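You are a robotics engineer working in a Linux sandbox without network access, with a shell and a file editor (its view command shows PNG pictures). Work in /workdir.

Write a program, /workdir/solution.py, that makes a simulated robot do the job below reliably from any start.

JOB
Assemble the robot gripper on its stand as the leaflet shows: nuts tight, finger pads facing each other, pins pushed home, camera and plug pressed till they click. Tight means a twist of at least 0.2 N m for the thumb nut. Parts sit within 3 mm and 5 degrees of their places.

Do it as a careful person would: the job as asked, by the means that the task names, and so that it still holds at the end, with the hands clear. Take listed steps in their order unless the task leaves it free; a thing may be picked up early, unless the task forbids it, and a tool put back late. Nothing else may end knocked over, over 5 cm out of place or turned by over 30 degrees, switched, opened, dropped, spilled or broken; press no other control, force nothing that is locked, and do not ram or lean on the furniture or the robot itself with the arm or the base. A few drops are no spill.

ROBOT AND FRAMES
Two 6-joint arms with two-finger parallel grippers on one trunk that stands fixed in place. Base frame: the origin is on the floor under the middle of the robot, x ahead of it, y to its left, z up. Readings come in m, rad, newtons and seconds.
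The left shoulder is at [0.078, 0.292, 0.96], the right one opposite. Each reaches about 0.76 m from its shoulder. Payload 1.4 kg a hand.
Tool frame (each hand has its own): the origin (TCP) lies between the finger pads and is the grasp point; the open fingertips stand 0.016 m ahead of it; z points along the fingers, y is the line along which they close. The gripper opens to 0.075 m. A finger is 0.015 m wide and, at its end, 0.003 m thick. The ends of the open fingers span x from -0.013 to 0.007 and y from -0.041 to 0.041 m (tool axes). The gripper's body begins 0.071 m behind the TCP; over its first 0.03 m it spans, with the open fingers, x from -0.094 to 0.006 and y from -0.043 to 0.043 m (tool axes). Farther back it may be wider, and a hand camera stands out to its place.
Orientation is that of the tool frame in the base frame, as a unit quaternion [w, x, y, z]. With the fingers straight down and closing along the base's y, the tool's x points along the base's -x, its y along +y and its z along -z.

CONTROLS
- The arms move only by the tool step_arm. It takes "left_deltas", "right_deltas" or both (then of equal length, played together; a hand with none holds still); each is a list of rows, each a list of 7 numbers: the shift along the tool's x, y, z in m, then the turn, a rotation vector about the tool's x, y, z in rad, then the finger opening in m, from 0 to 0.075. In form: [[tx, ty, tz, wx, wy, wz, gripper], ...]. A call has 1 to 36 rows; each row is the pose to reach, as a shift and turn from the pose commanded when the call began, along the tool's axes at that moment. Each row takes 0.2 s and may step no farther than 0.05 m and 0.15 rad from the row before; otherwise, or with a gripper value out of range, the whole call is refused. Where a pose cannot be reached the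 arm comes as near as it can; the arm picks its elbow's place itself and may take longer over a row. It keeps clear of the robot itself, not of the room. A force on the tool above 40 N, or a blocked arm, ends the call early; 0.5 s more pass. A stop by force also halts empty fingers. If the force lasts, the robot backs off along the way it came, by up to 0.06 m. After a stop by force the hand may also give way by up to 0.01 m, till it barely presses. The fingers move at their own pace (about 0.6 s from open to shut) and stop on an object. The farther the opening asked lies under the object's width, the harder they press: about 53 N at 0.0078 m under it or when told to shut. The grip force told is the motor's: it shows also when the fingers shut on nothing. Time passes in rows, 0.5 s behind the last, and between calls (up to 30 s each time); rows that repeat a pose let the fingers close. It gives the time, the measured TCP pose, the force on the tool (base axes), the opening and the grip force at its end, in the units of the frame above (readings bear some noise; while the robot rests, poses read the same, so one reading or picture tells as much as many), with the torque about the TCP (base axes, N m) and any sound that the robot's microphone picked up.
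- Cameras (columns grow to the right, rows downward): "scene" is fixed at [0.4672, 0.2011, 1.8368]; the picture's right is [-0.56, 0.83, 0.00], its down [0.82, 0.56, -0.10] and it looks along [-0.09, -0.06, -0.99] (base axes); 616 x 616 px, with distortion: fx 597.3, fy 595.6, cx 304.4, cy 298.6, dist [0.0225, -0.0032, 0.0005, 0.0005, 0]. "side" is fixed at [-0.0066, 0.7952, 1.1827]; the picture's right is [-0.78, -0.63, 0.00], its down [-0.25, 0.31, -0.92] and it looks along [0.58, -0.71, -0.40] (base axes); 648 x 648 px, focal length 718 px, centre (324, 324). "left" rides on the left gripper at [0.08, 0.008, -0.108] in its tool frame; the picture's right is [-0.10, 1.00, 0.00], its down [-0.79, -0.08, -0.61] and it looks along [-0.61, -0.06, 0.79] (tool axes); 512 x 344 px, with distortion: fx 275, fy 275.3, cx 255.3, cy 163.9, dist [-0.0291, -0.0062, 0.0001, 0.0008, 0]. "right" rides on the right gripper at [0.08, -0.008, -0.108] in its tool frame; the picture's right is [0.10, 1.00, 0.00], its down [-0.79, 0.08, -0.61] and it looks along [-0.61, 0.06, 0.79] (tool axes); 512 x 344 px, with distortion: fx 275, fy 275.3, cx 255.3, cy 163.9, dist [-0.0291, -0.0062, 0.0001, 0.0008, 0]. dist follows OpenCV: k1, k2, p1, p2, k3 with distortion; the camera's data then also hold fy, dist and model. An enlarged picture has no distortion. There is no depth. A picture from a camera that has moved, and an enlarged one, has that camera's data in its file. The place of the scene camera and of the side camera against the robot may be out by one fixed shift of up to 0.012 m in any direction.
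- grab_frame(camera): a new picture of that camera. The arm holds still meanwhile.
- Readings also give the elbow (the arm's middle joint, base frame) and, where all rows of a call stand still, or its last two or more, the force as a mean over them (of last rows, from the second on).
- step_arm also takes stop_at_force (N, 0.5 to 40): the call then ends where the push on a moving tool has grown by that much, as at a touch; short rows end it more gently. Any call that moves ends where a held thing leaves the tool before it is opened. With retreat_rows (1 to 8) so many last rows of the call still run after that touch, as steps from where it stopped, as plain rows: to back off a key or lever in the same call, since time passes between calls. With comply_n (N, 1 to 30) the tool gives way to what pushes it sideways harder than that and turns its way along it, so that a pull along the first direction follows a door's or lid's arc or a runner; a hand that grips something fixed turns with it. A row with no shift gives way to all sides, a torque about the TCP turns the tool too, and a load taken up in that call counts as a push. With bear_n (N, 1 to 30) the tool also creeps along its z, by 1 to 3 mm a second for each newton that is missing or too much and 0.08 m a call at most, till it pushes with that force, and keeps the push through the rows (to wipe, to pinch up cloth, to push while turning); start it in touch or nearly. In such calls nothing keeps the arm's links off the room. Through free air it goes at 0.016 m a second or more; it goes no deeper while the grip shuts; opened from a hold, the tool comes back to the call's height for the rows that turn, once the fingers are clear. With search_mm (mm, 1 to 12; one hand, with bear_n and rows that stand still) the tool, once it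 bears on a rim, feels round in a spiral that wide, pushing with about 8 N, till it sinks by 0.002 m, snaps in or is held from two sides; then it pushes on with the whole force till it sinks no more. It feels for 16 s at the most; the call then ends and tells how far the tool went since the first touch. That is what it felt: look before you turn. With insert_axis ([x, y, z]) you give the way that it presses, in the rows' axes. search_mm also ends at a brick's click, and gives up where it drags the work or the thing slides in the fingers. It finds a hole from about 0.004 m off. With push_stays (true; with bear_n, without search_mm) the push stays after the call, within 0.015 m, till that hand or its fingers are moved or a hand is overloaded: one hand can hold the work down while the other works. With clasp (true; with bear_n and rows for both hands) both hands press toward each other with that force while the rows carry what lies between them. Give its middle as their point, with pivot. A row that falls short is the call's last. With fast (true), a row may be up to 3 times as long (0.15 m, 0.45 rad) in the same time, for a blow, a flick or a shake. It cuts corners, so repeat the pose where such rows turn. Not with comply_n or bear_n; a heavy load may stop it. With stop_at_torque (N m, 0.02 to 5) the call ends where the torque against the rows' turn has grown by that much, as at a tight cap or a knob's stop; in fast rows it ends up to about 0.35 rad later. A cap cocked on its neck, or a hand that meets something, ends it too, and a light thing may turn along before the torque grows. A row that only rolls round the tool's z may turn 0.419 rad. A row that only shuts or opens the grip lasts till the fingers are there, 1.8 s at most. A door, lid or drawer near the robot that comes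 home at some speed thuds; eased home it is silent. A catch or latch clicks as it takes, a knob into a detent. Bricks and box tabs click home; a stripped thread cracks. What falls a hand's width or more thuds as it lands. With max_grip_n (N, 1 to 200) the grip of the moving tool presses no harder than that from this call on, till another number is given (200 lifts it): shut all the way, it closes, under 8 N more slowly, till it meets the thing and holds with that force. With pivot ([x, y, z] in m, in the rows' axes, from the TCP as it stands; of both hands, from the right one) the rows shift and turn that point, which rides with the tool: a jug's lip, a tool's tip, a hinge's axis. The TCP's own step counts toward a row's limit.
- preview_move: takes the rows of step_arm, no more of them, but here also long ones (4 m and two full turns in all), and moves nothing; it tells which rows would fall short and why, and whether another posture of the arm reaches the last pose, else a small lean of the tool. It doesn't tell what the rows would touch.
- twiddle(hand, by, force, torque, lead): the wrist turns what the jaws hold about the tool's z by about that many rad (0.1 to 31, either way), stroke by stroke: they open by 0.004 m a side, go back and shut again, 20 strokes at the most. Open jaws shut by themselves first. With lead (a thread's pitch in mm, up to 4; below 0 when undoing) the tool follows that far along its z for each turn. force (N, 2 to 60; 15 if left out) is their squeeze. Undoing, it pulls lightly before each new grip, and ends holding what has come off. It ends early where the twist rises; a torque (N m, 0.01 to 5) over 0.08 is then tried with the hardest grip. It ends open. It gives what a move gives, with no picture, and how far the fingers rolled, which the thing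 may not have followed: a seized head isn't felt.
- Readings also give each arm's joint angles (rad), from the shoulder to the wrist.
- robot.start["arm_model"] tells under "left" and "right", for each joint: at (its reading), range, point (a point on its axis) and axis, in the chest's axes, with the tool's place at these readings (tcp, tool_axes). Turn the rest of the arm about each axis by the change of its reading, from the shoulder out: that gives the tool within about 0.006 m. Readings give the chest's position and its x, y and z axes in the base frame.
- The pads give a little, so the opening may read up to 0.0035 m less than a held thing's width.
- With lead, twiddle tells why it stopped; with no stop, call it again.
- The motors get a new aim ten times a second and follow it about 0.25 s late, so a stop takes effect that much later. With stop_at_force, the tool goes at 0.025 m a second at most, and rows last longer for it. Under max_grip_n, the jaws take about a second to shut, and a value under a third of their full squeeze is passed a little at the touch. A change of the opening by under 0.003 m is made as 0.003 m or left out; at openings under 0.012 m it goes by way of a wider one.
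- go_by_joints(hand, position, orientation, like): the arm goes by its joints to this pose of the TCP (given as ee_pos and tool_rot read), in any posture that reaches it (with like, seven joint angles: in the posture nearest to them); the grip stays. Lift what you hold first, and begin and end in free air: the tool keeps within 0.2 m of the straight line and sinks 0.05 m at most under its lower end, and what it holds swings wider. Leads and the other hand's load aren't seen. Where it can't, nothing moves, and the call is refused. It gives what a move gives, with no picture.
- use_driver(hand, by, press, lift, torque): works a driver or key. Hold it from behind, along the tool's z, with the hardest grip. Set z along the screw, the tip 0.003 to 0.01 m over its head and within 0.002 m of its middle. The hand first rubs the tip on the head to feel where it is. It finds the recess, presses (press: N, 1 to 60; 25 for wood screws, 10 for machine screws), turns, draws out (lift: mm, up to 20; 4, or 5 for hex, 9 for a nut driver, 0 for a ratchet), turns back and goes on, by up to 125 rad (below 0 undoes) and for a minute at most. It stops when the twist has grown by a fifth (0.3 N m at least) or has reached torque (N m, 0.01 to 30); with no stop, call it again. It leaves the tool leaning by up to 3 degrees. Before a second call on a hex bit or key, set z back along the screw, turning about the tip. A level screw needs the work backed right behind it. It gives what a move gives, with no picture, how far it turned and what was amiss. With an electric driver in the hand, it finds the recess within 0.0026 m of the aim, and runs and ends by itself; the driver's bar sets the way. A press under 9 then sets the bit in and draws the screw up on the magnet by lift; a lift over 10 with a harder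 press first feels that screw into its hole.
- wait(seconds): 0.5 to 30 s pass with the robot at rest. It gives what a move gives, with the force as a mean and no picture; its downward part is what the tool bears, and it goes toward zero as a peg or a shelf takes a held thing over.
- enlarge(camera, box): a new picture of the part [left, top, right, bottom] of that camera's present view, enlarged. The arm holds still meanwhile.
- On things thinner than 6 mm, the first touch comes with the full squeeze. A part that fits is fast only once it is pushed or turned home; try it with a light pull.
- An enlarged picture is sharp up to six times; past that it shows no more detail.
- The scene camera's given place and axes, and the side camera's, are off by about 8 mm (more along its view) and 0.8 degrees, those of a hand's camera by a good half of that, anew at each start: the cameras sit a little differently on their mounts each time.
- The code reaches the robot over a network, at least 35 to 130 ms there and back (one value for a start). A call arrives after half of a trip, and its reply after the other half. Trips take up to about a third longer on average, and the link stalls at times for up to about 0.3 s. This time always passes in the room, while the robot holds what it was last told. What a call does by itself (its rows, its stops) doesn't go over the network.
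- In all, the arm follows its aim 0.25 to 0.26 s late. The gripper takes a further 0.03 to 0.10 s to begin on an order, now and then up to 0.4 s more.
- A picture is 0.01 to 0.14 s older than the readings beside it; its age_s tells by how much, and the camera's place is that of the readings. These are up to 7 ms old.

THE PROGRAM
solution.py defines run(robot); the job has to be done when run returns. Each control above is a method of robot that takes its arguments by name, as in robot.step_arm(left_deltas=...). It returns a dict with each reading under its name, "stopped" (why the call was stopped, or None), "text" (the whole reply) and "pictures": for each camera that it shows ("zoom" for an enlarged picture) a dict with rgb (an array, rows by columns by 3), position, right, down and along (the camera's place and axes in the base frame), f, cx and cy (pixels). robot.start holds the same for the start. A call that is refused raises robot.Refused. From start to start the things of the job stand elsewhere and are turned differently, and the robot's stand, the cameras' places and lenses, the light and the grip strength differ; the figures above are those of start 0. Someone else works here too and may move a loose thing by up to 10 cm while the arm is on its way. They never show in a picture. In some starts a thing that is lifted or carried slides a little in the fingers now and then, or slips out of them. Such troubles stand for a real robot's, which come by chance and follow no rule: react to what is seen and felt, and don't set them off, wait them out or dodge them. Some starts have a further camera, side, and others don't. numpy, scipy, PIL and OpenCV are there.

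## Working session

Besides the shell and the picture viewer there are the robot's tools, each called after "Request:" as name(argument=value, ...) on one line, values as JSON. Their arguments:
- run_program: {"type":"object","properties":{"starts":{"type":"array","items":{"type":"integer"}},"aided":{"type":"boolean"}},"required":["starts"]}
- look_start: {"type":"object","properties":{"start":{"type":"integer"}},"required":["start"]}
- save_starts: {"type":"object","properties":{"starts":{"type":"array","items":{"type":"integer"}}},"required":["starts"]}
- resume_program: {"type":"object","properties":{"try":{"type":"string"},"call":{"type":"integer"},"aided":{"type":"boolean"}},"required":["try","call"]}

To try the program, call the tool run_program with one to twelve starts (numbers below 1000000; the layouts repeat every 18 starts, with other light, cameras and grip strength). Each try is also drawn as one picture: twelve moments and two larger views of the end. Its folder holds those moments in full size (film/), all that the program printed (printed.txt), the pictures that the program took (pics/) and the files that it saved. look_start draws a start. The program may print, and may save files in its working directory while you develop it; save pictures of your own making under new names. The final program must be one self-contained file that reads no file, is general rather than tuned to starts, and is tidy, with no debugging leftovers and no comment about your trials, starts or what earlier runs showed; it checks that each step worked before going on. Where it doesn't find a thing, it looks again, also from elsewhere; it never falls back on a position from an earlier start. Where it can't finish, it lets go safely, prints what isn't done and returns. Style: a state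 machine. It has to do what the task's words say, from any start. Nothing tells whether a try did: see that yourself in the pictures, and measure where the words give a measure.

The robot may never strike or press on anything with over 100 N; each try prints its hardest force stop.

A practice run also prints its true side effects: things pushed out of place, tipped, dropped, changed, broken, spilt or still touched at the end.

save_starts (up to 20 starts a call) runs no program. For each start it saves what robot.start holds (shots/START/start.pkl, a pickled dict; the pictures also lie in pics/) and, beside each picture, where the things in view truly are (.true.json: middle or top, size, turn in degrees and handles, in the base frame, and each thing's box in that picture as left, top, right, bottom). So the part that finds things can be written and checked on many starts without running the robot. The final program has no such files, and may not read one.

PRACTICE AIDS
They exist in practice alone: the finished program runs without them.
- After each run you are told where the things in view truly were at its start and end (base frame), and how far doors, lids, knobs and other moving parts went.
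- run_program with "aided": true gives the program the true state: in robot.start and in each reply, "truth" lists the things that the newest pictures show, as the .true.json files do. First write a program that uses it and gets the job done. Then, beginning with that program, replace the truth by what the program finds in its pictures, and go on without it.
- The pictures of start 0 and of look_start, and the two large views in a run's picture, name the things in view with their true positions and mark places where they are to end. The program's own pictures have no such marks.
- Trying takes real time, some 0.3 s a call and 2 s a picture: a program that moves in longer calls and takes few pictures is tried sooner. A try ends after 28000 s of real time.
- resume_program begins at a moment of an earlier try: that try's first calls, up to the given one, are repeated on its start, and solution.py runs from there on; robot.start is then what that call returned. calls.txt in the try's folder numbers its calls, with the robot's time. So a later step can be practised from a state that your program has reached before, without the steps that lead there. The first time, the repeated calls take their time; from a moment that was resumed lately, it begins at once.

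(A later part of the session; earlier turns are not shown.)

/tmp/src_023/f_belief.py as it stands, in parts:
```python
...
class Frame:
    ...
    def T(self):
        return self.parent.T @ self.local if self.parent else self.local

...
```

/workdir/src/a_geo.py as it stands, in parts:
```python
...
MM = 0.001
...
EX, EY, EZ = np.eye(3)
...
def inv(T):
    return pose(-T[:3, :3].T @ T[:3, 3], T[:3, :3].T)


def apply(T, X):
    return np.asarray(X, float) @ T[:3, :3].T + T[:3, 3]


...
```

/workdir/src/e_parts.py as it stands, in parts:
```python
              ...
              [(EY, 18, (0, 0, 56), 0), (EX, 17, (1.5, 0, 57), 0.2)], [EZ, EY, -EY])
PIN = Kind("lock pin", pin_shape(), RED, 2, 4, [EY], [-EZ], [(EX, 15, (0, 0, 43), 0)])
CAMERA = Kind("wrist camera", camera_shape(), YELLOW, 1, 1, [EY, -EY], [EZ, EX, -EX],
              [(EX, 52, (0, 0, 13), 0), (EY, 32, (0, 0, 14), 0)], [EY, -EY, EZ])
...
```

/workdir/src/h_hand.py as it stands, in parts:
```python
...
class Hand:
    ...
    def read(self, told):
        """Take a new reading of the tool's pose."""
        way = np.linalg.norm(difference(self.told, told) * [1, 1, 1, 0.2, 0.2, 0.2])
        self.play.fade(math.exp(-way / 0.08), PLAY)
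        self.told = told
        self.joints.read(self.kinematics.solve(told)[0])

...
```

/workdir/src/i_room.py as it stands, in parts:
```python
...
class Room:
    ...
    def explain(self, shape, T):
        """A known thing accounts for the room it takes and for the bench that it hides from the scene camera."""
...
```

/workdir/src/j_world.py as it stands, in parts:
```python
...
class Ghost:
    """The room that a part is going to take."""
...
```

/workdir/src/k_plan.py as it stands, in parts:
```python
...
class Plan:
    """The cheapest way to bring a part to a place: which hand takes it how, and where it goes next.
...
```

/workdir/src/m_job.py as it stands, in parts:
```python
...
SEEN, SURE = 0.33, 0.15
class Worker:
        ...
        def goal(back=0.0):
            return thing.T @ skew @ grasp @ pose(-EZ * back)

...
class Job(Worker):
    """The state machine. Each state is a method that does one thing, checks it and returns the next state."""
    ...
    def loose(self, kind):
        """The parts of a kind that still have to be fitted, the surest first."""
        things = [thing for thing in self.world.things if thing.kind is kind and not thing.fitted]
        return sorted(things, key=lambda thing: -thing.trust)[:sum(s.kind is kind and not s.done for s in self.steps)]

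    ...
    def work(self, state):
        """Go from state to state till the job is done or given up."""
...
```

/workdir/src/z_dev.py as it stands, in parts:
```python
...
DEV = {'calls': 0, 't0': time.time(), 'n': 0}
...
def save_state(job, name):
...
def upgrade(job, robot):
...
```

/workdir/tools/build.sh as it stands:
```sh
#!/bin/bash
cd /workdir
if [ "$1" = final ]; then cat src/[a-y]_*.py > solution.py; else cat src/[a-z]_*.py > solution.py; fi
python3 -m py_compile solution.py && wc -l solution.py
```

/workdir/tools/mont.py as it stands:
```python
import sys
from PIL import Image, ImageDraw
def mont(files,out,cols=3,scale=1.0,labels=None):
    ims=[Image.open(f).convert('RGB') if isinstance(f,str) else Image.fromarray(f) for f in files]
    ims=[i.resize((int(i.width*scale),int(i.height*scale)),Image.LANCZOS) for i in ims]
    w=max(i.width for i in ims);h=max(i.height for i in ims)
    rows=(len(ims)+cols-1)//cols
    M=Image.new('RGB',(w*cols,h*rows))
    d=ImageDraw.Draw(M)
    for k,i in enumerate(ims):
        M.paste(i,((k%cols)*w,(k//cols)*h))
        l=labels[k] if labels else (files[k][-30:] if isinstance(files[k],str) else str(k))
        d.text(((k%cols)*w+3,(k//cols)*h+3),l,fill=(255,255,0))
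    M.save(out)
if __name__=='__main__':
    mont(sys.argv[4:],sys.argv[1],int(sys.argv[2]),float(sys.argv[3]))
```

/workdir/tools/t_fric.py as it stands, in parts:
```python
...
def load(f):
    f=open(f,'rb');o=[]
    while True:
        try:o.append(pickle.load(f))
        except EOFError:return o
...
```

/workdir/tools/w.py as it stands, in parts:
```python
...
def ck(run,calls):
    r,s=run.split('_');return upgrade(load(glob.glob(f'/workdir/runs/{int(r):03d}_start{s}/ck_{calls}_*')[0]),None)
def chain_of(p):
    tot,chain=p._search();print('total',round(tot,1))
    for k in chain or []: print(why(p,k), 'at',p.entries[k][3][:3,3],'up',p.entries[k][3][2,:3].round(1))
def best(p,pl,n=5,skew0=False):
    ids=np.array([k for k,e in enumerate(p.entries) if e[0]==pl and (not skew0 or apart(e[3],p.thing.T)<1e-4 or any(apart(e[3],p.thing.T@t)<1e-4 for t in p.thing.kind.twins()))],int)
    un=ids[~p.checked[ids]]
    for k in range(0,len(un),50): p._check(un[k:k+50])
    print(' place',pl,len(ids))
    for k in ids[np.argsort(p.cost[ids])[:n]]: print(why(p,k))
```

```bash
cd /workdir; cat > exp.py <<'EOF'
job=Job(robot)
DEV['until']=lambda j,s: j.mishaps>8 or DEV['calls']>2200 or time.time()-DEV['t0']>3600
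job.work(job.find_stand)
save_state(job,'end')
EOF
cp exp.py tools/exp_whole.py; tools/build.sh; ls runs | tail -30; cat tools/dev.py | head -40; cat tools/plans.py
```

```text
2813 solution.py
022_start0
023_start0
024_start0
025_start0
026_start0
027_start0
028_start0
029_start0
030_start0
031_start0
032_start0
033_start0
034_start1
034_start2
034_start3
034_start4
035_start20
035_start22
035_start23
035_start24
035_start25
035_start26
035_start27
036_start38
036_start40
036_start42
036_start43
036_start45
036_start52
037_start45
import pickle,sys,time,json,glob
sys.path.insert(0,'/workdir/tools')
from mont import mont
for _f in sorted(glob.glob('/workdir/src/[a-y]_*.py')): exec(compile(open(_f).read(),_f,'exec'))
np.set_printoptions(precision=3,suppress=True,linewidth=200)
def draw(pic,fits,scale=1,gamma=0.7):
    im=cv2.resize((255*(pic.raw/255.)**gamma).astype(np.uint8),None,fx=scale,fy=scale,interpolation=cv2.INTER_CUBIC)
    for f in fits:
        s,M=f.sight,f.M
        if not len(s.X): continue
        uv,n=s.project(M)
        w=s.misses(M,1.5)[1] if s.found is not None else np.ones(len(uv))
        for p,ww,k in zip(uv,w,s.kind):
            q=np.round((p+0.5)*scale-0.5).astype(int)
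            if 0<=q[0]<im.shape[1]-1 and 0<=q[1]<im.shape[0]-1:
                im[q[1]:q[1]+2,q[0]:q[0]+2]=((0,255,0) if k!=CREASE else (0,255,255)) if ww>0.3 else (255,0,255)
    return im
class Fake:
    """scene camera from stored tiles"""
    def __init__(s,n):
        s.start,s.z=pickle.load(open(f'/workdir/data/s{n}.pkl','rb'));s.full=s.z[0][3];s.count=0
        s.f=s.full['f']*4;s.c=np.array([s.full['cx'],s.full['cy']])*4+100;s.m=np.zeros((2664,2664,3),np.uint8)
        for e in s.z:
            if e[1]=='tile':
                p=e[3];k=s.f/p['f'];A=np.array([[k,0,s.c[0]-.5-k*(p['cx']-.5)],[0,k,s.c[1]-.5-k*(p['cy']-.5)]])
                cv2.warpAffine(cv2.copyMakeBorder(p['rgb'],6,6,6,6,cv2.BORDER_REPLICATE),A-np.array([[0,0,6*k],[0,0,6*k]]),(2664,2664),s.t(),cv2.INTER_CUBIC)
                w=cv2.warpAffine(np.full((628,628),255,np.uint8),A-np.array([[0,0,6*k],[0,0,6*k]]),(2664,2664))
                w2=cv2.warpAffine(np.full((616,616),255,np.uint8),A,(2664,2664))
                mk=((w==255)&(s.m.max(2)==0))|(w2==255);s.m[mk]=s._t[mk]
    def t(s):
        s._t=np.zeros_like(s.m);return s._t
    def grab_frame(s,camera): return {'pictures':{camera:s.full}}
    def enlarge(s,camera,box):
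        s.count+=1
        k=616/(box[2]-box[0])/4;c=(np.array([s.full['cx'],s.full['cy']])-box[:2])*k*4
        A=np.array([[k,0,c[0]-.5-k*(s.c[0]-.5)],[0,k,c[1]-.5-k*(s.c[1]-.5)]])
        p={kk:s.full[kk] for kk in('position','right','down','along')};p.update(f=s.f*k,cx=c[0],cy=c[1],rgb=cv2.warpAffine(s.m,A,(616,616),flags=cv2.INTER_CUBIC))
        return {'pictures':{'zoom':p}}
def truth(n):
    T=[]
import sys; sys.path.insert(0,'/workdir/tools')
def log(*a): pass
exec(open('/workdir/tools/dev.py').read())
src=open('/workdir/src/z_dev.py').read();exec(src[src.index('def upgrade'):src.index('def run(')])
for run in sys.argv[1:]:
    run,_,k=run.partition('@')
    fs=sorted(glob.glob(f'/workdir/runs/{run}/ck_*'),key=lambda f:int(f.split('ck_')[1].split('_')[0]))
    job=upgrade(load(fs[int(k or 0)]),None);w=job.world;out=[]
    [w.room.explain(t.shape,t.T) for t in w.things if t.trust>SURE]
    todo=[s for s in job.steps if not s.done]
    for i,step in enumerate(todo):
        if i and todo[i-1].kind is step.kind: continue
        for t in job.loose(step.kind):
            t0=time.time();p=Plan(w,t,step,(),[Ghost(b.kind,b.goal()) for b in todo[:i]])
            out.append(f"{t.kind.name.split()[-1][:4]} {p.total:.0f}"+('' if p.total==np.inf else f"{p.hand.name[0]}{'' if p.final else '~'}{'w33' if t.kind is PLUG and p.width>.03 else ''}")+(f"({time.time()-t0:.0f}s)" if time.time()-t0>4 else ''))
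    print(run,'; '.join(out),flush=True)
```

```bash
cd /workdir; export OMP_NUM_THREADS=1; grep -n "def why" -A14 tools/dev.py; grep -n "def room_pic" -A5 tools/dev.py | head -12; cat > /tmp/a.py <<'EOF'
exec(open('/workdir/tools/w.py').read())
job=ck('36_52',229);w=job.world
print([s.done for s in job.steps])
S=w.stand.T
for t in job.loose(PIN):
    L=inv(S)@t.T
    print(t.kind.name,apply(inv(S),t.middle)/MM,'axis',L[:3,2], 'origin',L[:3,3]/MM)
t=min(job.loose(PIN),key=lambda t:np.linalg.norm(t.middle-w.stand.middle))
p=Plan(w,t,job.steps[8]);print(p.total)
best(p,0,8)
EOF
python3 /tmp/a.py; ls runs/036_start52 | head -30; ls shots
```

```text
62:def why(p,k):
63-    place,hand,grasp,T=p.entries[k];w=p.world;h=w.hands[hand];g=p.grasps
64-    poses=p.places[place].tool_poses(T,g.pose[grasp],g.back[grasp]);q,room=h.reach(poses)
65-    X,r=h.balls(q,g.width[grasp]+2*GAP,at=poses);c=w.clearance(X,r,p.thing)
66-    flat=X.reshape(-1,3);R=np.tile(r,len(X));who=[((t.shape.distance(apply(inv(t.T),flat))-R).min(),t.kind.name) for t in w.things if t is not p.thing]+[((w.room.distances(flat)[0]-R).min(),'room')]
67-    return f'   pl{place} {h.name} cost {p.cost[k]:.1f} g {g.cost[grasp]:.1f} z {poses[0,:3,2].round(2)} room {room.min():.2f} hard {c[0].min()*1e3:.1f} {min(who)[1]} pile {c[1].min()*1e3:.1f} top {c[2].min()*1e3:.1f}'
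68:def why_all(p):
69-    for pl in (0,1):
70-        ids=np.array([k for k,e in enumerate(p.entries) if e[0]==pl],int)
71-        if len(ids):
72-            un=ids[~p.checked[ids]]
73-            for k in range(0,len(un),50): p._check(un[k:k+50])
74-            print('  n',len(ids),'ok',(p.cost[ids]<20).sum(),why(p,ids[p.cost[ids].argmin()]))
75-        else: print('  none',pl)
51:def room_pic(w):
52-    r=w.room;r._build();tb,tp=r.maps;low,high=r.low,r.high
53-    h=((tp[:,:,:r.air.shape[2]]==0)*np.arange(1,r.air.shape[2]+1)).max(2)
54-    h=cv2.resize(h.astype(np.uint8),r.floor.shape[::-1],interpolation=cv2.INTER_NEAREST)
55-    im=np.zeros(r.floor.shape+(3,),np.uint8);im[r.floor]=(60,110,70);im[tb<=0]=(200,200,200)
56-    im[h>0]=cv2.applyColorMap((h*9).astype(np.uint8),cv2.COLORMAP_JET)[...,::-1][h>0]
[True, False, False, False, False, False, False, False, False, False, False, False]
lock pin [87.324 20.362  7.189] axis [-0.101 -0.995  0.006] origin [89.94  46.229  7.035]
lock pin [180.784  41.254   7.27 ] axis [-0.097 -0.995  0.004] origin [183.294  67.132   7.153]
inf
 place 0 196
   pl0 right cost 1032.6 g 0.7 z [ 0.17 -0.02 -0.99] room 0.18 hard -4.5 stand pile 77.1 top 1.4
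   pl0 right cost 1032.6 g 0.7 z [ 0.17 -0.02 -0.99] room 0.18 hard -4.5 stand pile 77.1 top 1.4
   pl0 right cost 1032.6 g 1.1 z [ 0.33 -0.04 -0.94] room 0.38 hard -4.4 stand pile 81.6 top 2.1
   pl0 right cost 1032.6 g 1.1 z [ 0.33 -0.04 -0.94] room 0.38 hard -4.4 stand pile 81.6 top 2.1
   pl0 right cost 1032.7 g 1.1 z [ 0.17 -0.02 -0.99] room 0.18 hard -4.7 stand pile 78.0 top 2.9
   pl0 right cost 1032.7 g 1.1 z [ 0.17 -0.02 -0.99] room 0.18 hard -4.7 stand pile 78.0 top 2.9
   pl0 right cost 1032.7 g 0.7 z [ 0.33 -0.04 -0.94] room 0.38 hard -4.8 stand pile 80.6 top 0.7
   pl0 right cost 1032.7 g 0.7 z [ 0.33 -0.04 -0.94] room 0.38 hard -4.8 stand pile 80.6 top 0.7
calls.txt
ck_1032_choose.pkl
ck_1086_choose.pkl
ck_1139_choose.pkl
ck_1204_choose.pkl
ck_1274_choose.pkl
ck_1308_choose.pkl
ck_1372_choose.pkl
ck_1387_choose.pkl
ck_1420_choose.pkl
ck_1428_choose.pkl
ck_1445_choose.pkl
ck_1571_choose.pkl
ck_1572_end.pkl
ck_187_choose.pkl
ck_229_choose.pkl
ck_255_choose.pkl
ck_278_choose.pkl
ck_302_choose.pkl
ck_340_choose.pkl
ck_383_choose.pkl
ck_411_choose.pkl
ck_439_choose.pkl
ck_469_choose.pkl
ck_498_choose.pkl
ck_525_choose.pkl
ck_565_choose.pkl
ck_618_choose.pkl
ck_662_choose.pkl
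ck_710_choose.pkl
0
1
10
11
12
13
14
15
16
17
2
3
4
5
6
7
8
9
```

```bash
cd /workdir; ls shots/16 shots/16/pics; ls runs/036_start52/ov | head -0; ls runs/036_start52/ov | awk -F_ '$2>=187 && $2<=232' | grep -i pin | head -20; python3 - <<'EOF'
import json,glob,numpy as np
for n in range(18):
    f=glob.glob(f'/workdir/shots/{n}/pics/*scene*.true.json')[0]
    d=json.load(open(f))
    if n==16: print(json.dumps(d)[:1500])
EOF
```

```text
shots/16:
pics
start.pkl

shots/16/pics:
000_left.json
000_left.png
000_left.true.json
000_right.json
000_right.png
000_right.true.json
000_scene.json
000_scene.png
000_scene.true.json
000_side.json
000_side.png
000_side.true.json
0085_193_scene_pin6.jpg
0086_194_scene_pin7.jpg
{"time_s": 0.0, "things": [{"name": "spacer plate", "centre": [0.417, 0.162, 0.726], "size": [0.14, 0.044, 0.012], "yaw": -85.0, "tilt": 0, "foot_top_z": [0.72, 0.732], "box": [336, 401, 365, 487]}, {"name": "camera bracket", "centre": [0.46, -0.239, 0.725], "size": [0.14, 0.098, 0.01], "yaw": -101.0, "tilt": 0, "foot_top_z": [0.72, 0.73], "box": [306, 176, 371, 252]}, {"name": "gripper body", "centre": [0.503, 0.18, 0.753], "size": [0.14, 0.044, 0.066], "yaw": -100.0, "tilt": 0, "foot_top_z": [0.72, 0.786], "box": [275, 406, 320, 495]}, {"name": "padded finger", "centre": [0.55, 0.045, 0.754], "size": [0.017, 0.018, 0.068], "yaw": 149.0, "tilt": 0, "foot_top_z": [0.72, 0.788], "box": [269, 356, 284, 372]}, {"name": "lock pin", "centre": [0.555, -0.127, 0.727], "size": [0.015, 0.015, 0.052], "yaw": -96.0, "tilt": 90, "foot_top_z": [0.72, 0.735], "box": [270, 267, 299, 277]}, {"name": "padded finger", "centre": [0.555, 0.282, 0.754], "size": [0.017, 0.018, 0.068], "yaw": -23.0, "tilt": 0, "foot_top_z": [0.72, 0.788], "box": [251, 506, 268, 525]}, {"name": "lock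 pin", "centre": [0.576, -0.221, 0.727], "size": [0.015, 0.015, 0.052], "yaw": -96.0, "tilt": 90, "foot_top_z": [0.72, 0.735], "box": [263, 217, 292, 228]}, {"name": "thumb nut", "centre": [0.382, -0.046, 0.733], "size": [0.026, 0.026, 0.026], "yaw": 111.0, "tilt": 0, "foot_top_z": [0.72, 0.746], "box": [370, 314, 386, 331]}, {"name": "thumb nut", "centre": [0.421, -0.112, 0.733], "size": [0.026, 0.026, 0.026], "yaw": -1
```

```bash
cd /workdir; python3 - <<'EOF'
import json,glob,numpy as np,cv2
ims=[]
for n in (16,10,11,9):
    f=glob.glob(f'/workdir/shots/{n}/pics/*scene*.true.json')[0]
    d=json.load(open(f))
    st=[t for t in d['things'] if 'stand' in t['name']][0]
    b=st['box'];cx,cy=(b[0]+b[2])//2,(b[1]+b[3])//2
    im=cv2.imread(f.replace('.true.json','.png'))
    ims.append(cv2.resize(im[cy-75:cy+75,cx-75:cx+75],None,fx=3.3,fy=3.3,interpolation=cv2.INTER_CUBIC))
    print(n,st['centre'],st['yaw'],st['size'])
    for t in d['things']:
        r=np.array(t['centre'])-st['centre']
        if np.linalg.norm(r[:2])<0.13 and t is not st:
            a=np.radians(st['yaw']);R=np.array([[np.cos(a),np.sin(a)],[-np.sin(a),np.cos(a)]])
            print('   ',t['name'],(R@r[:2]*1e3).round(),round(t['yaw']-st['yaw']),t['tilt'])
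cv2.imwrite('v/a.png',np.vstack([np.hstack(ims[:2]),np.hstack(ims[2:])]))
EOF
```

```text
Traceback (most recent call last):
  File "<stdin>", line 6, in <module>
IndexError: list index out of range
```

View /workdir/v/a.png

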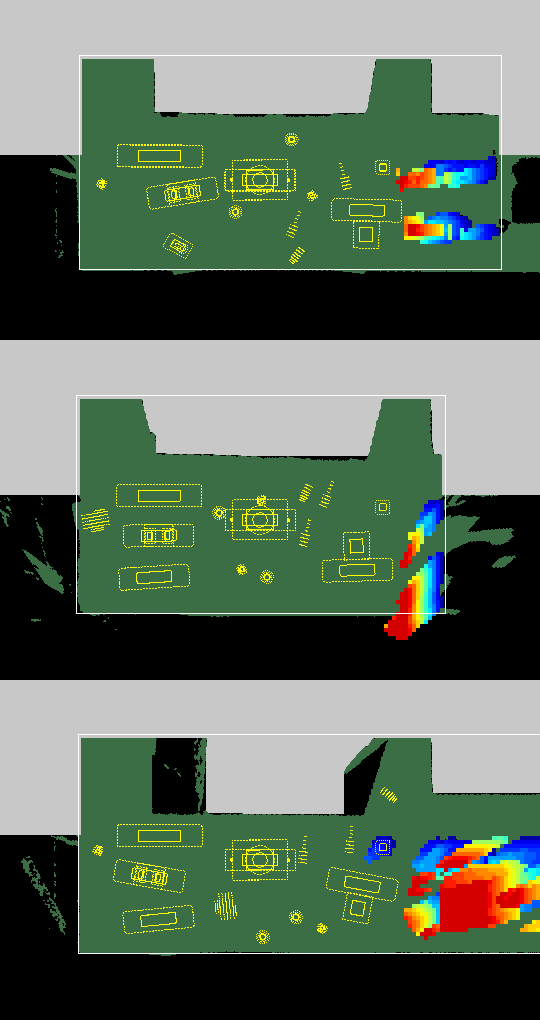

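```bash
cd /workdir; python3 - <<'EOF'
import json,glob,numpy as np,cv2
ims=[]
for n in range(18):
    f=glob.glob(f'/workdir/shots/{n}/pics/*scene*.true.json')[0]
    d=json.load(open(f))
    if n==0: print([t['name'] for t in d['things']], [k for k in d], {k:str(v)[:600] for k,v in d.items() if k!='things'})
EOF
sed -n 40,50p tools/dev.py
```

```text
['spacer plate', 'camera bracket', 'gripper body', 'padded finger', 'lock pin', 'padded finger', 'lock pin', 'thumb nut', 'thumb nut', 'wrist camera', 'link plug', 'stem', 'pop shield', 'cast foot', 'shock cradle', 'microphone body'] ['time_s', 'things'] {'time_s': '0.0'}
    T=[]
    for f in glob.glob(f'/workdir/shots/{n%18}/pics/*.true.json'):
        j=json.load(open(f));j=j if isinstance(j,list) else j.get('things',j)
        for t in j:
            if not any(t['name']==u['name'] and np.allclose(t['centre'],u['centre'],atol=.003) for u in T): T.append(t)
    return T
import io
def load(path):
    src=open('/workdir/src/z_dev.py').read()
    src=src[src.index('def _shared'):src.index('def overlay')]
    globals().setdefault('DEV',{});exec(src,globals());return load_state(path,None)
```

```bash
cd /workdir; python3 - <<'EOF'
import json,glob,numpy as np,cv2
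ims=[]
for n in (16,10,11,9,8,12):
    f=glob.glob(f'/workdir/shots/{n}/pics/*scene*.true.json')[0]
    im=cv2.imread(f.replace('.true.json','.png'))
    ims.append(cv2.resize(im[190:440,220:430],None,fx=2,fy=2,interpolation=cv2.INTER_CUBIC))
cv2.imwrite('v/a.png',np.vstack([np.hstack(ims[:3]),np.hstack(ims[3:])]))
EOF
```

```text
(no output)
```

View /workdir/v/a.png

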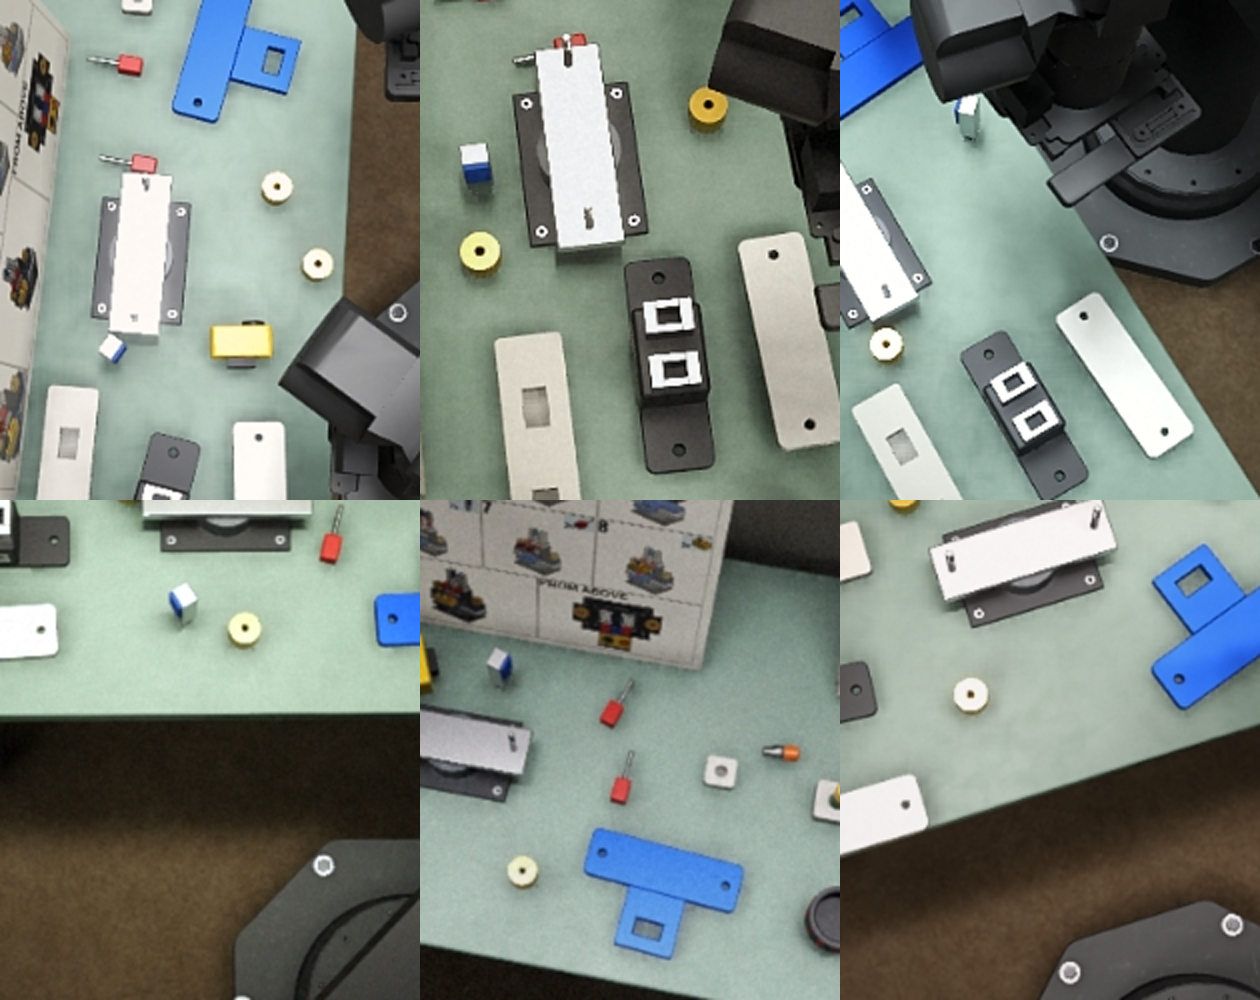

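```bash
cd /workdir; export OMP_NUM_THREADS=1; cat tools/ed.py | head -20; python3 - <<'EOF'
import re
p='/workdir/src/e_parts.py';s=open(p).read()
s=s.replace("[(EX, 15, (0, 0, 43), 0)])","[(EX, 15, (0, 0, 43), 0), (EZ, 52, (0, 0, 26), 3)])")
open(p,'w').write(s)
EOF
cat >> /tmp/a.py <<'EOF'
chain_of(p)
p=Plan(w,t,job.steps[8],(),[Ghost(b.kind,b.goal()) for b in job.steps[1:8]],True);chain_of(p)
EOF
time python3 /tmp/a.py
```

```text
def sub(f,a,b):
    f='/workdir/src/'+f;s=open(f).read(); assert s.count(a)>=1,(f,a); open(f,'w').write(s.replace(a,b,1))
def between(f,a,b,new):
    f='/workdir/src/'+f;s=open(f).read(); i=s.index(a); j=s.index(b,i) if b else len(s); open(f,'w').write(s[:i]+new+s[j:])
[True, False, False, False, False, False, False, False, False, False, False, False]
lock pin [87.324 20.362  7.189] axis [-0.101 -0.995  0.006] origin [89.94  46.229  7.035]
lock pin [180.784  41.254   7.27 ] axis [-0.097 -0.995  0.004] origin [183.294  67.132   7.153]
7.144748726678492
 place 0 592
   pl0 right cost 2.3 g 4.1 z [ 0.03  0.34 -0.94] room 0.17 hard 7.6 stand pile 10.4 top 2.0
   pl0 right cost 2.3 g 4.1 z [ 0.03  0.34 -0.94] room 0.17 hard 7.6 stand pile 10.4 top 2.0
   pl0 right cost 2.3 g 4.1 z [ 0.03  0.34 -0.94] room 0.17 hard 7.6 stand pile 10.4 top 2.0
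   pl0 right cost 2.3 g 4.1 z [ 0.03  0.34 -0.94] room 0.17 hard 7.6 stand pile 10.4 top 2.0
   pl0 right cost 2.4 g 3.7 z [ 0.03  0.34 -0.94] room 0.17 hard 7.1 stand pile 9.8 top 0.6
   pl0 right cost 2.4 g 3.7 z [ 0.03  0.34 -0.94] room 0.17 hard 7.1 stand pile 9.8 top 0.6
   pl0 right cost 2.4 g 3.7 z [ 0.03  0.34 -0.94] room 0.17 hard 7.1 stand pile 9.8 top 0.6
   pl0 right cost 2.4 g 3.7 z [ 0.03  0.34 -0.94] room 0.17 hard 7.1 stand pile 9.8 top 0.6
total 7.1
   pl0 right cost 3.1 g 4.1 z [ 0.05  0.5  -0.87] room 0.29 hard 3.4 stand pile 8.1 top 1.2 at [ 0.575 -0.124  0.727] up [-0. -1.  0.]
   pl1 right cost 4.1 g 4.1 z [ 0.    0.5  -0.87] room 0.16 hard 50.6 stand pile 142.9 top 115.1 at [ 0.544 -0.017  0.841] up [ 0. -1.  0.]
total 12.1
   pl0 right cost 3.1 g 4.1 z [ 0.05  0.5  -0.87] room 0.29 hard 3.4 stand pile 8.1 top 1.2 at [ 0.575 -0.124  0.727] up [-1.  0.  0.]
   pl58 right cost 4.3 g 4.1 z [ 0.25  0.43 -0.87] room 0.54 hard 21.8 thumb nut pile 148.0 top 1.7 at [ 0.418 -0.018  0.727] up [-1. -0.  0.]
   pl58 right cost 2.9 g 1.1 z [ 0.56 -0.32 -0.77] room 0.30 hard 11.7 thumb nut pile 148.0 top 1.2 at [ 0.418 -0.018  0.727] up [0. 1. 0.]
   pl1 right cost 1.9 g 1.1 z [ 0.64 -0.01 -0.77] room 0.47 hard 48.2 stand pile 148.0 top 114.6 at [ 0.544 -0.017  0.841] up [-0.  1.  0.]
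real	0m4.928s
user	0m4.850s
sys	0m0.068s
```

```bash
cd /workdir; export OMP_NUM_THREADS=1; (python3 tools/plans.py 036_start43 036_start45 036_start52 &  python3 tools/plans.py 036_start38 036_start40 036_start42; wait)
```

```text
036_start43 plat 2l; brac 14r~; body 0l; nut 7r~; nut 3l; fing 1l; fing 1l; pin 3r; pin 3l; came inf; plug 9r
036_start38 plat 2r; brac 2r; body 0r; nut 3l; nut 3l; fing 6l~; fing 1l; pin 3r; pin 3r; came 18r~(6s); plug 15r~w33(14s)
036_start45 plat 16l~; brac 2r; body 1l; nut inf(5s); nut 11r(5s); fing 4r; fing 3r; pin 4r; pin 2r; came 28l~; plug 10r~(6s)
036_start40 plat 2l; brac 2l; body 0l; nut 2l; nut 2l; fing 0l; fing 0l; pin 8l; pin 3l; came 39l~(5s); plug 14r~w33
036_start52 plat 3r; brac 2r; body 1l; nut 4l; nut 4l; fing 11l; fing 1l; pin 11r~; pin 3r; came 26r~(5s); plug 15r~w33
036_start42 plat 2r; brac 2r; body 2l; nut 3l(7s); nut 3l; fing 3r; fing 2l; pin 3r; pin 3r; came 10r~; plug 15r~w33(4s)
```

```bash
cd /workdir; export OMP_NUM_THREADS=1; cat > /tmp/a.py <<'EOF'
exec(open('/workdir/tools/w.py').read())
def first(run):
    fs=sorted(glob.glob(f'/workdir/runs/{run}/ck_*'),key=lambda f:int(f.split('ck_')[1].split('_')[0]))
    job=upgrade(load(fs[0]),None);w=job.world
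    [w.room.explain(t.shape,t.T) for t in w.things if t.trust>SURE]
    return job,w
for run in ('036_start43','036_start40','036_start45','036_start52'):
    job,w=first(run)
    t=job.loose(CAMERA)[0];print(run,t.middle,t.T[2,:3],apply(inv(w.room.T),t.middle),w.room.low,w.room.high)
    p=Plan(w,t,job.steps[10],(),[Ghost(b.kind,b.goal()) for b in job.steps[1:10]]);chain_of(p)
    if p.total==np.inf: best(p,0,3);best(p,1,3)
EOF
python3 /tmp/a.py; grep -h "PLAN wrist" runs/036_start4[03]/log.txt
```

```text
036_start43 [0.6   0.072 0.736] [0.003 1.    0.   ] [-0.02   0.064  0.016] [-0.361 -0.179] [0.483 0.249]
total inf
 place 0 145
   pl0 left cost 1035.1 g 0.0 z [ 0.46 -0.2  -0.87] room 0.25 hard 6.3 stand pile 144.7 top 4.4
   pl0 left cost 1035.1 g 0.0 z [ 0.7  -0.3  -0.64] room 0.54 hard -6.6 thumb nut pile 129.4 top 3.7
   pl0 left cost 1035.2 g 0.0 z [ 0.46 -0.2  -0.87] room 0.24 hard 6.2 stand pile 143.9 top 1.8
 place 1 175
   pl1 right cost 1.2 g 0.3 z [ 0.5  -0.01 -0.87] room 0.30 hard 41.0 stand pile 98.9 top 67.9
   pl1 right cost 1.3 g 0.0 z [ 0.5  -0.01 -0.87] room 0.30 hard 38.0 stand pile 98.6 top 65.3
   pl1 left cost 1.3 g 0.3 z [ 0.5  -0.01 -0.87] room 0.52 hard 41.0 stand pile 98.9 top 67.9
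036_start40 [0.532 0.152 0.736] [ 0.002  1.    -0.001] [-0.06   0.05   0.016] [-0.365 -0.183] [0.455 0.253]
total 39.1
   pl0 left cost 14.8 g 0.3 z [ 0.17  0.03 -0.98] room 0.12 hard 13.5 stand pile 148.0 top 8.1 at [0.521 0.15  0.736] up [ 0.  1. -0.]
   pl74 left cost 2.2 g 0.3 z [ 0.   -0.17 -0.98] room 0.53 hard 20.8 camera bracket pile 148.0 top 8.2 at [0.35  0.036 0.736] up [0. 1. 0.]
   pl74 right cost 2.4 g 0.0 z [ 0.    0.77 -0.64] room 0.32 hard 7.2 camera bracket pile 48.0 top 3.8 at [0.35  0.036 0.736] up [0. 1. 0.]
   pl33 right cost 16.4 g 0.0 z [-0.32  0.56 -0.77] room 0.34 hard 11.8 room pile -33.8 top 1.3 at [ 0.35  -0.17   0.729] up [0. 0. 1.]
   pl33 right cost 2.3 g 0.3 z [ 0.25 -0.43 -0.87] room 0.31 hard 42.7 camera bracket pile 7.9 top 13.1 at [ 0.35  -0.17   0.729] up [0. 0. 1.]
   pl1 right cost 1.1 g 0.3 z [ 0.5   0.01 -0.87] room 0.24 hard 41.0 stand pile 148.0 top 67.9 at [0.426 0.091 0.784] up [-0. -0.  1.]
036_start45 [0.715 0.114 0.736] [0.004 1.    0.003] [-0.329 -0.002  0.016] [-0.367 -0.187] [0.371 0.249]
total 27.8
   pl0 left cost 3.7 g 1.1 z [ 0.63 -0.44 -0.64] room 0.09 hard 1.0 room pile 148.0 top 7.6 at [0.706 0.121 0.736] up [0. 1. 0.]
   pl3 left cost 2.8 g 1.1 z [ 0.38 -0.66 -0.64] room 0.34 hard 13.6 thumb nut pile 133.0 top 8.0 at [ 0.33  -0.056  0.736] up [0. 1. 0.]
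   pl3 right cost 15.6 g 0.7 z [-0.38  0.66 -0.64] room 0.14 hard 2.4 lock pin pile 92.1 top 7.0 at [ 0.33  -0.056  0.736] up [0. 1. 0.]
   pl27 right cost 2.7 g 0.7 z [ 0.32 -0.56 -0.77] room 0.16 hard 14.4 thumb nut pile 130.3 top 5.2 at [ 0.335 -0.065  0.729] up [0. 0. 1.]
   pl27 right cost 2.1 g 0.0 z [-0.25  0.43 -0.87] room 0.38 hard 11.1 thumb nut pile 99.7 top 10.5 at [ 0.335 -0.065  0.729] up [0. 0. 1.]
   pl1 right cost 0.9 g 0.0 z [ 0.35 -0.36 -0.87] room 0.42 hard 26.0 padded finger pile 148.0 top 65.4 at [ 0.443 -0.078  0.784] up [-0. -0.  1.]
036_start52 [0.437 0.037 0.736] [-0.005  1.    -0.002] [-0.069 -0.092  0.016] [-0.363 -0.187] [0.701 0.251]
total 26.5
   pl0 right cost 0.1 g 0.0 z [-0.02  0.17 -0.98] room 0.21 hard 22.3 stand pile 148.0 top 4.9 at [0.436 0.047 0.736] up [-0.  1. -0.]
   pl12 right cost 2.0 g 0.0 z [ 0.15  0.09 -0.98] room 0.31 hard 16.7 spacer plate pile 148.0 top 5.2 at [0.404 0.06  0.736] up [0. 1. 0.]
   pl12 right cost 2.8 g 1.1 z [ 0.66  0.38 -0.64] room 0.36 hard 23.2 spacer plate pile 148.0 top 8.0 at [0.404 0.06  0.736] up [0. 1. 0.]
   pl68 right cost 17.9 g 1.1 z [ 0.    0.64 -0.77] room 0.30 hard 2.1 camera bracket pile -31.9 top 6.3 at [ 0.395 -0.155  0.729] up [0. 0. 1.]
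   pl68 left cost 2.4 g 0.3 z [-0.   -0.5  -0.87] room 0.18 hard 26.4 thumb nut pile 111.7 top 13.1 at [ 0.395 -0.155  0.729] up [0. 0. 1.]
   pl1 left cost 1.2 g 0.3 z [ 0.5  -0.   -0.87] room 0.32 hard 41.0 stand pile 148.0 top 68.0 at [ 0.473 -0.033  0.784] up [-0. -0.  1.]
[173|181] PLAN wrist camera left 24.3 False take [ 0.135  0.108 -0.985] leave [ 0.    -0.174 -0.985] [0.35  0.036 0.736]
[195|213] PLAN wrist camera left 27.3 False take [ 0.135  0.111 -0.985] leave [ 0.    -0.174 -0.985] [0.35  0.036 0.736]
[1017|1192] PLAN wrist camera right 6.1 False take [-0.001  0.766 -0.642] leave [-0.557  0.321 -0.766] [ 0.35  -0.065  0.729]
[1049|1223] PLAN wrist camera right 1.4 True take [ 0.433 -0.249 -0.866] leave [ 0.498  0.008 -0.867] [0.426 0.091 0.784]
[205|212] PLAN wrist camera left 21.0 False take [ 0.461 -0.195 -0.866] leave [ 0.    -0.5   -0.866] [0.41  0.081 0.736]
[246|256] PLAN wrist camera right 6.8 False take [ 0.003  0.77  -0.639] leave [ 0.321 -0.557 -0.766] [ 0.41  -0.08   0.729]
[344|350] PLAN wrist camera left 4.1 False take [ 0.153  0.085 -0.985] leave [ 0.087  0.15  -0.985] [0.41  0.22  0.729]
[1221|1372] PLAN wrist camera left 5.5 False take [ 0.171  0.299 -0.939] leave [ 0.171 -0.296 -0.94 ] [ 0.41  -0.11   0.729]
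[1253|1404] PLAN wrist camera right 1.4 True take [ 0.434  0.246 -0.867] leave [ 0.499 -0.008 -0.867] [0.48  0.054 0.784]
```

```bash
cd /workdir; tools/build.sh; rm -rf runs/0[0-2]*/pics runs/03[0-5]*/pics; du -sh runs; (nohup sh -c 'for i in $(seq 1 50); do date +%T; uptime; free -m | sed -n 2p; sleep 60; done' > mon.txt 2>&1 &)
```

```text
2813 solution.py
9.8G	runs
```

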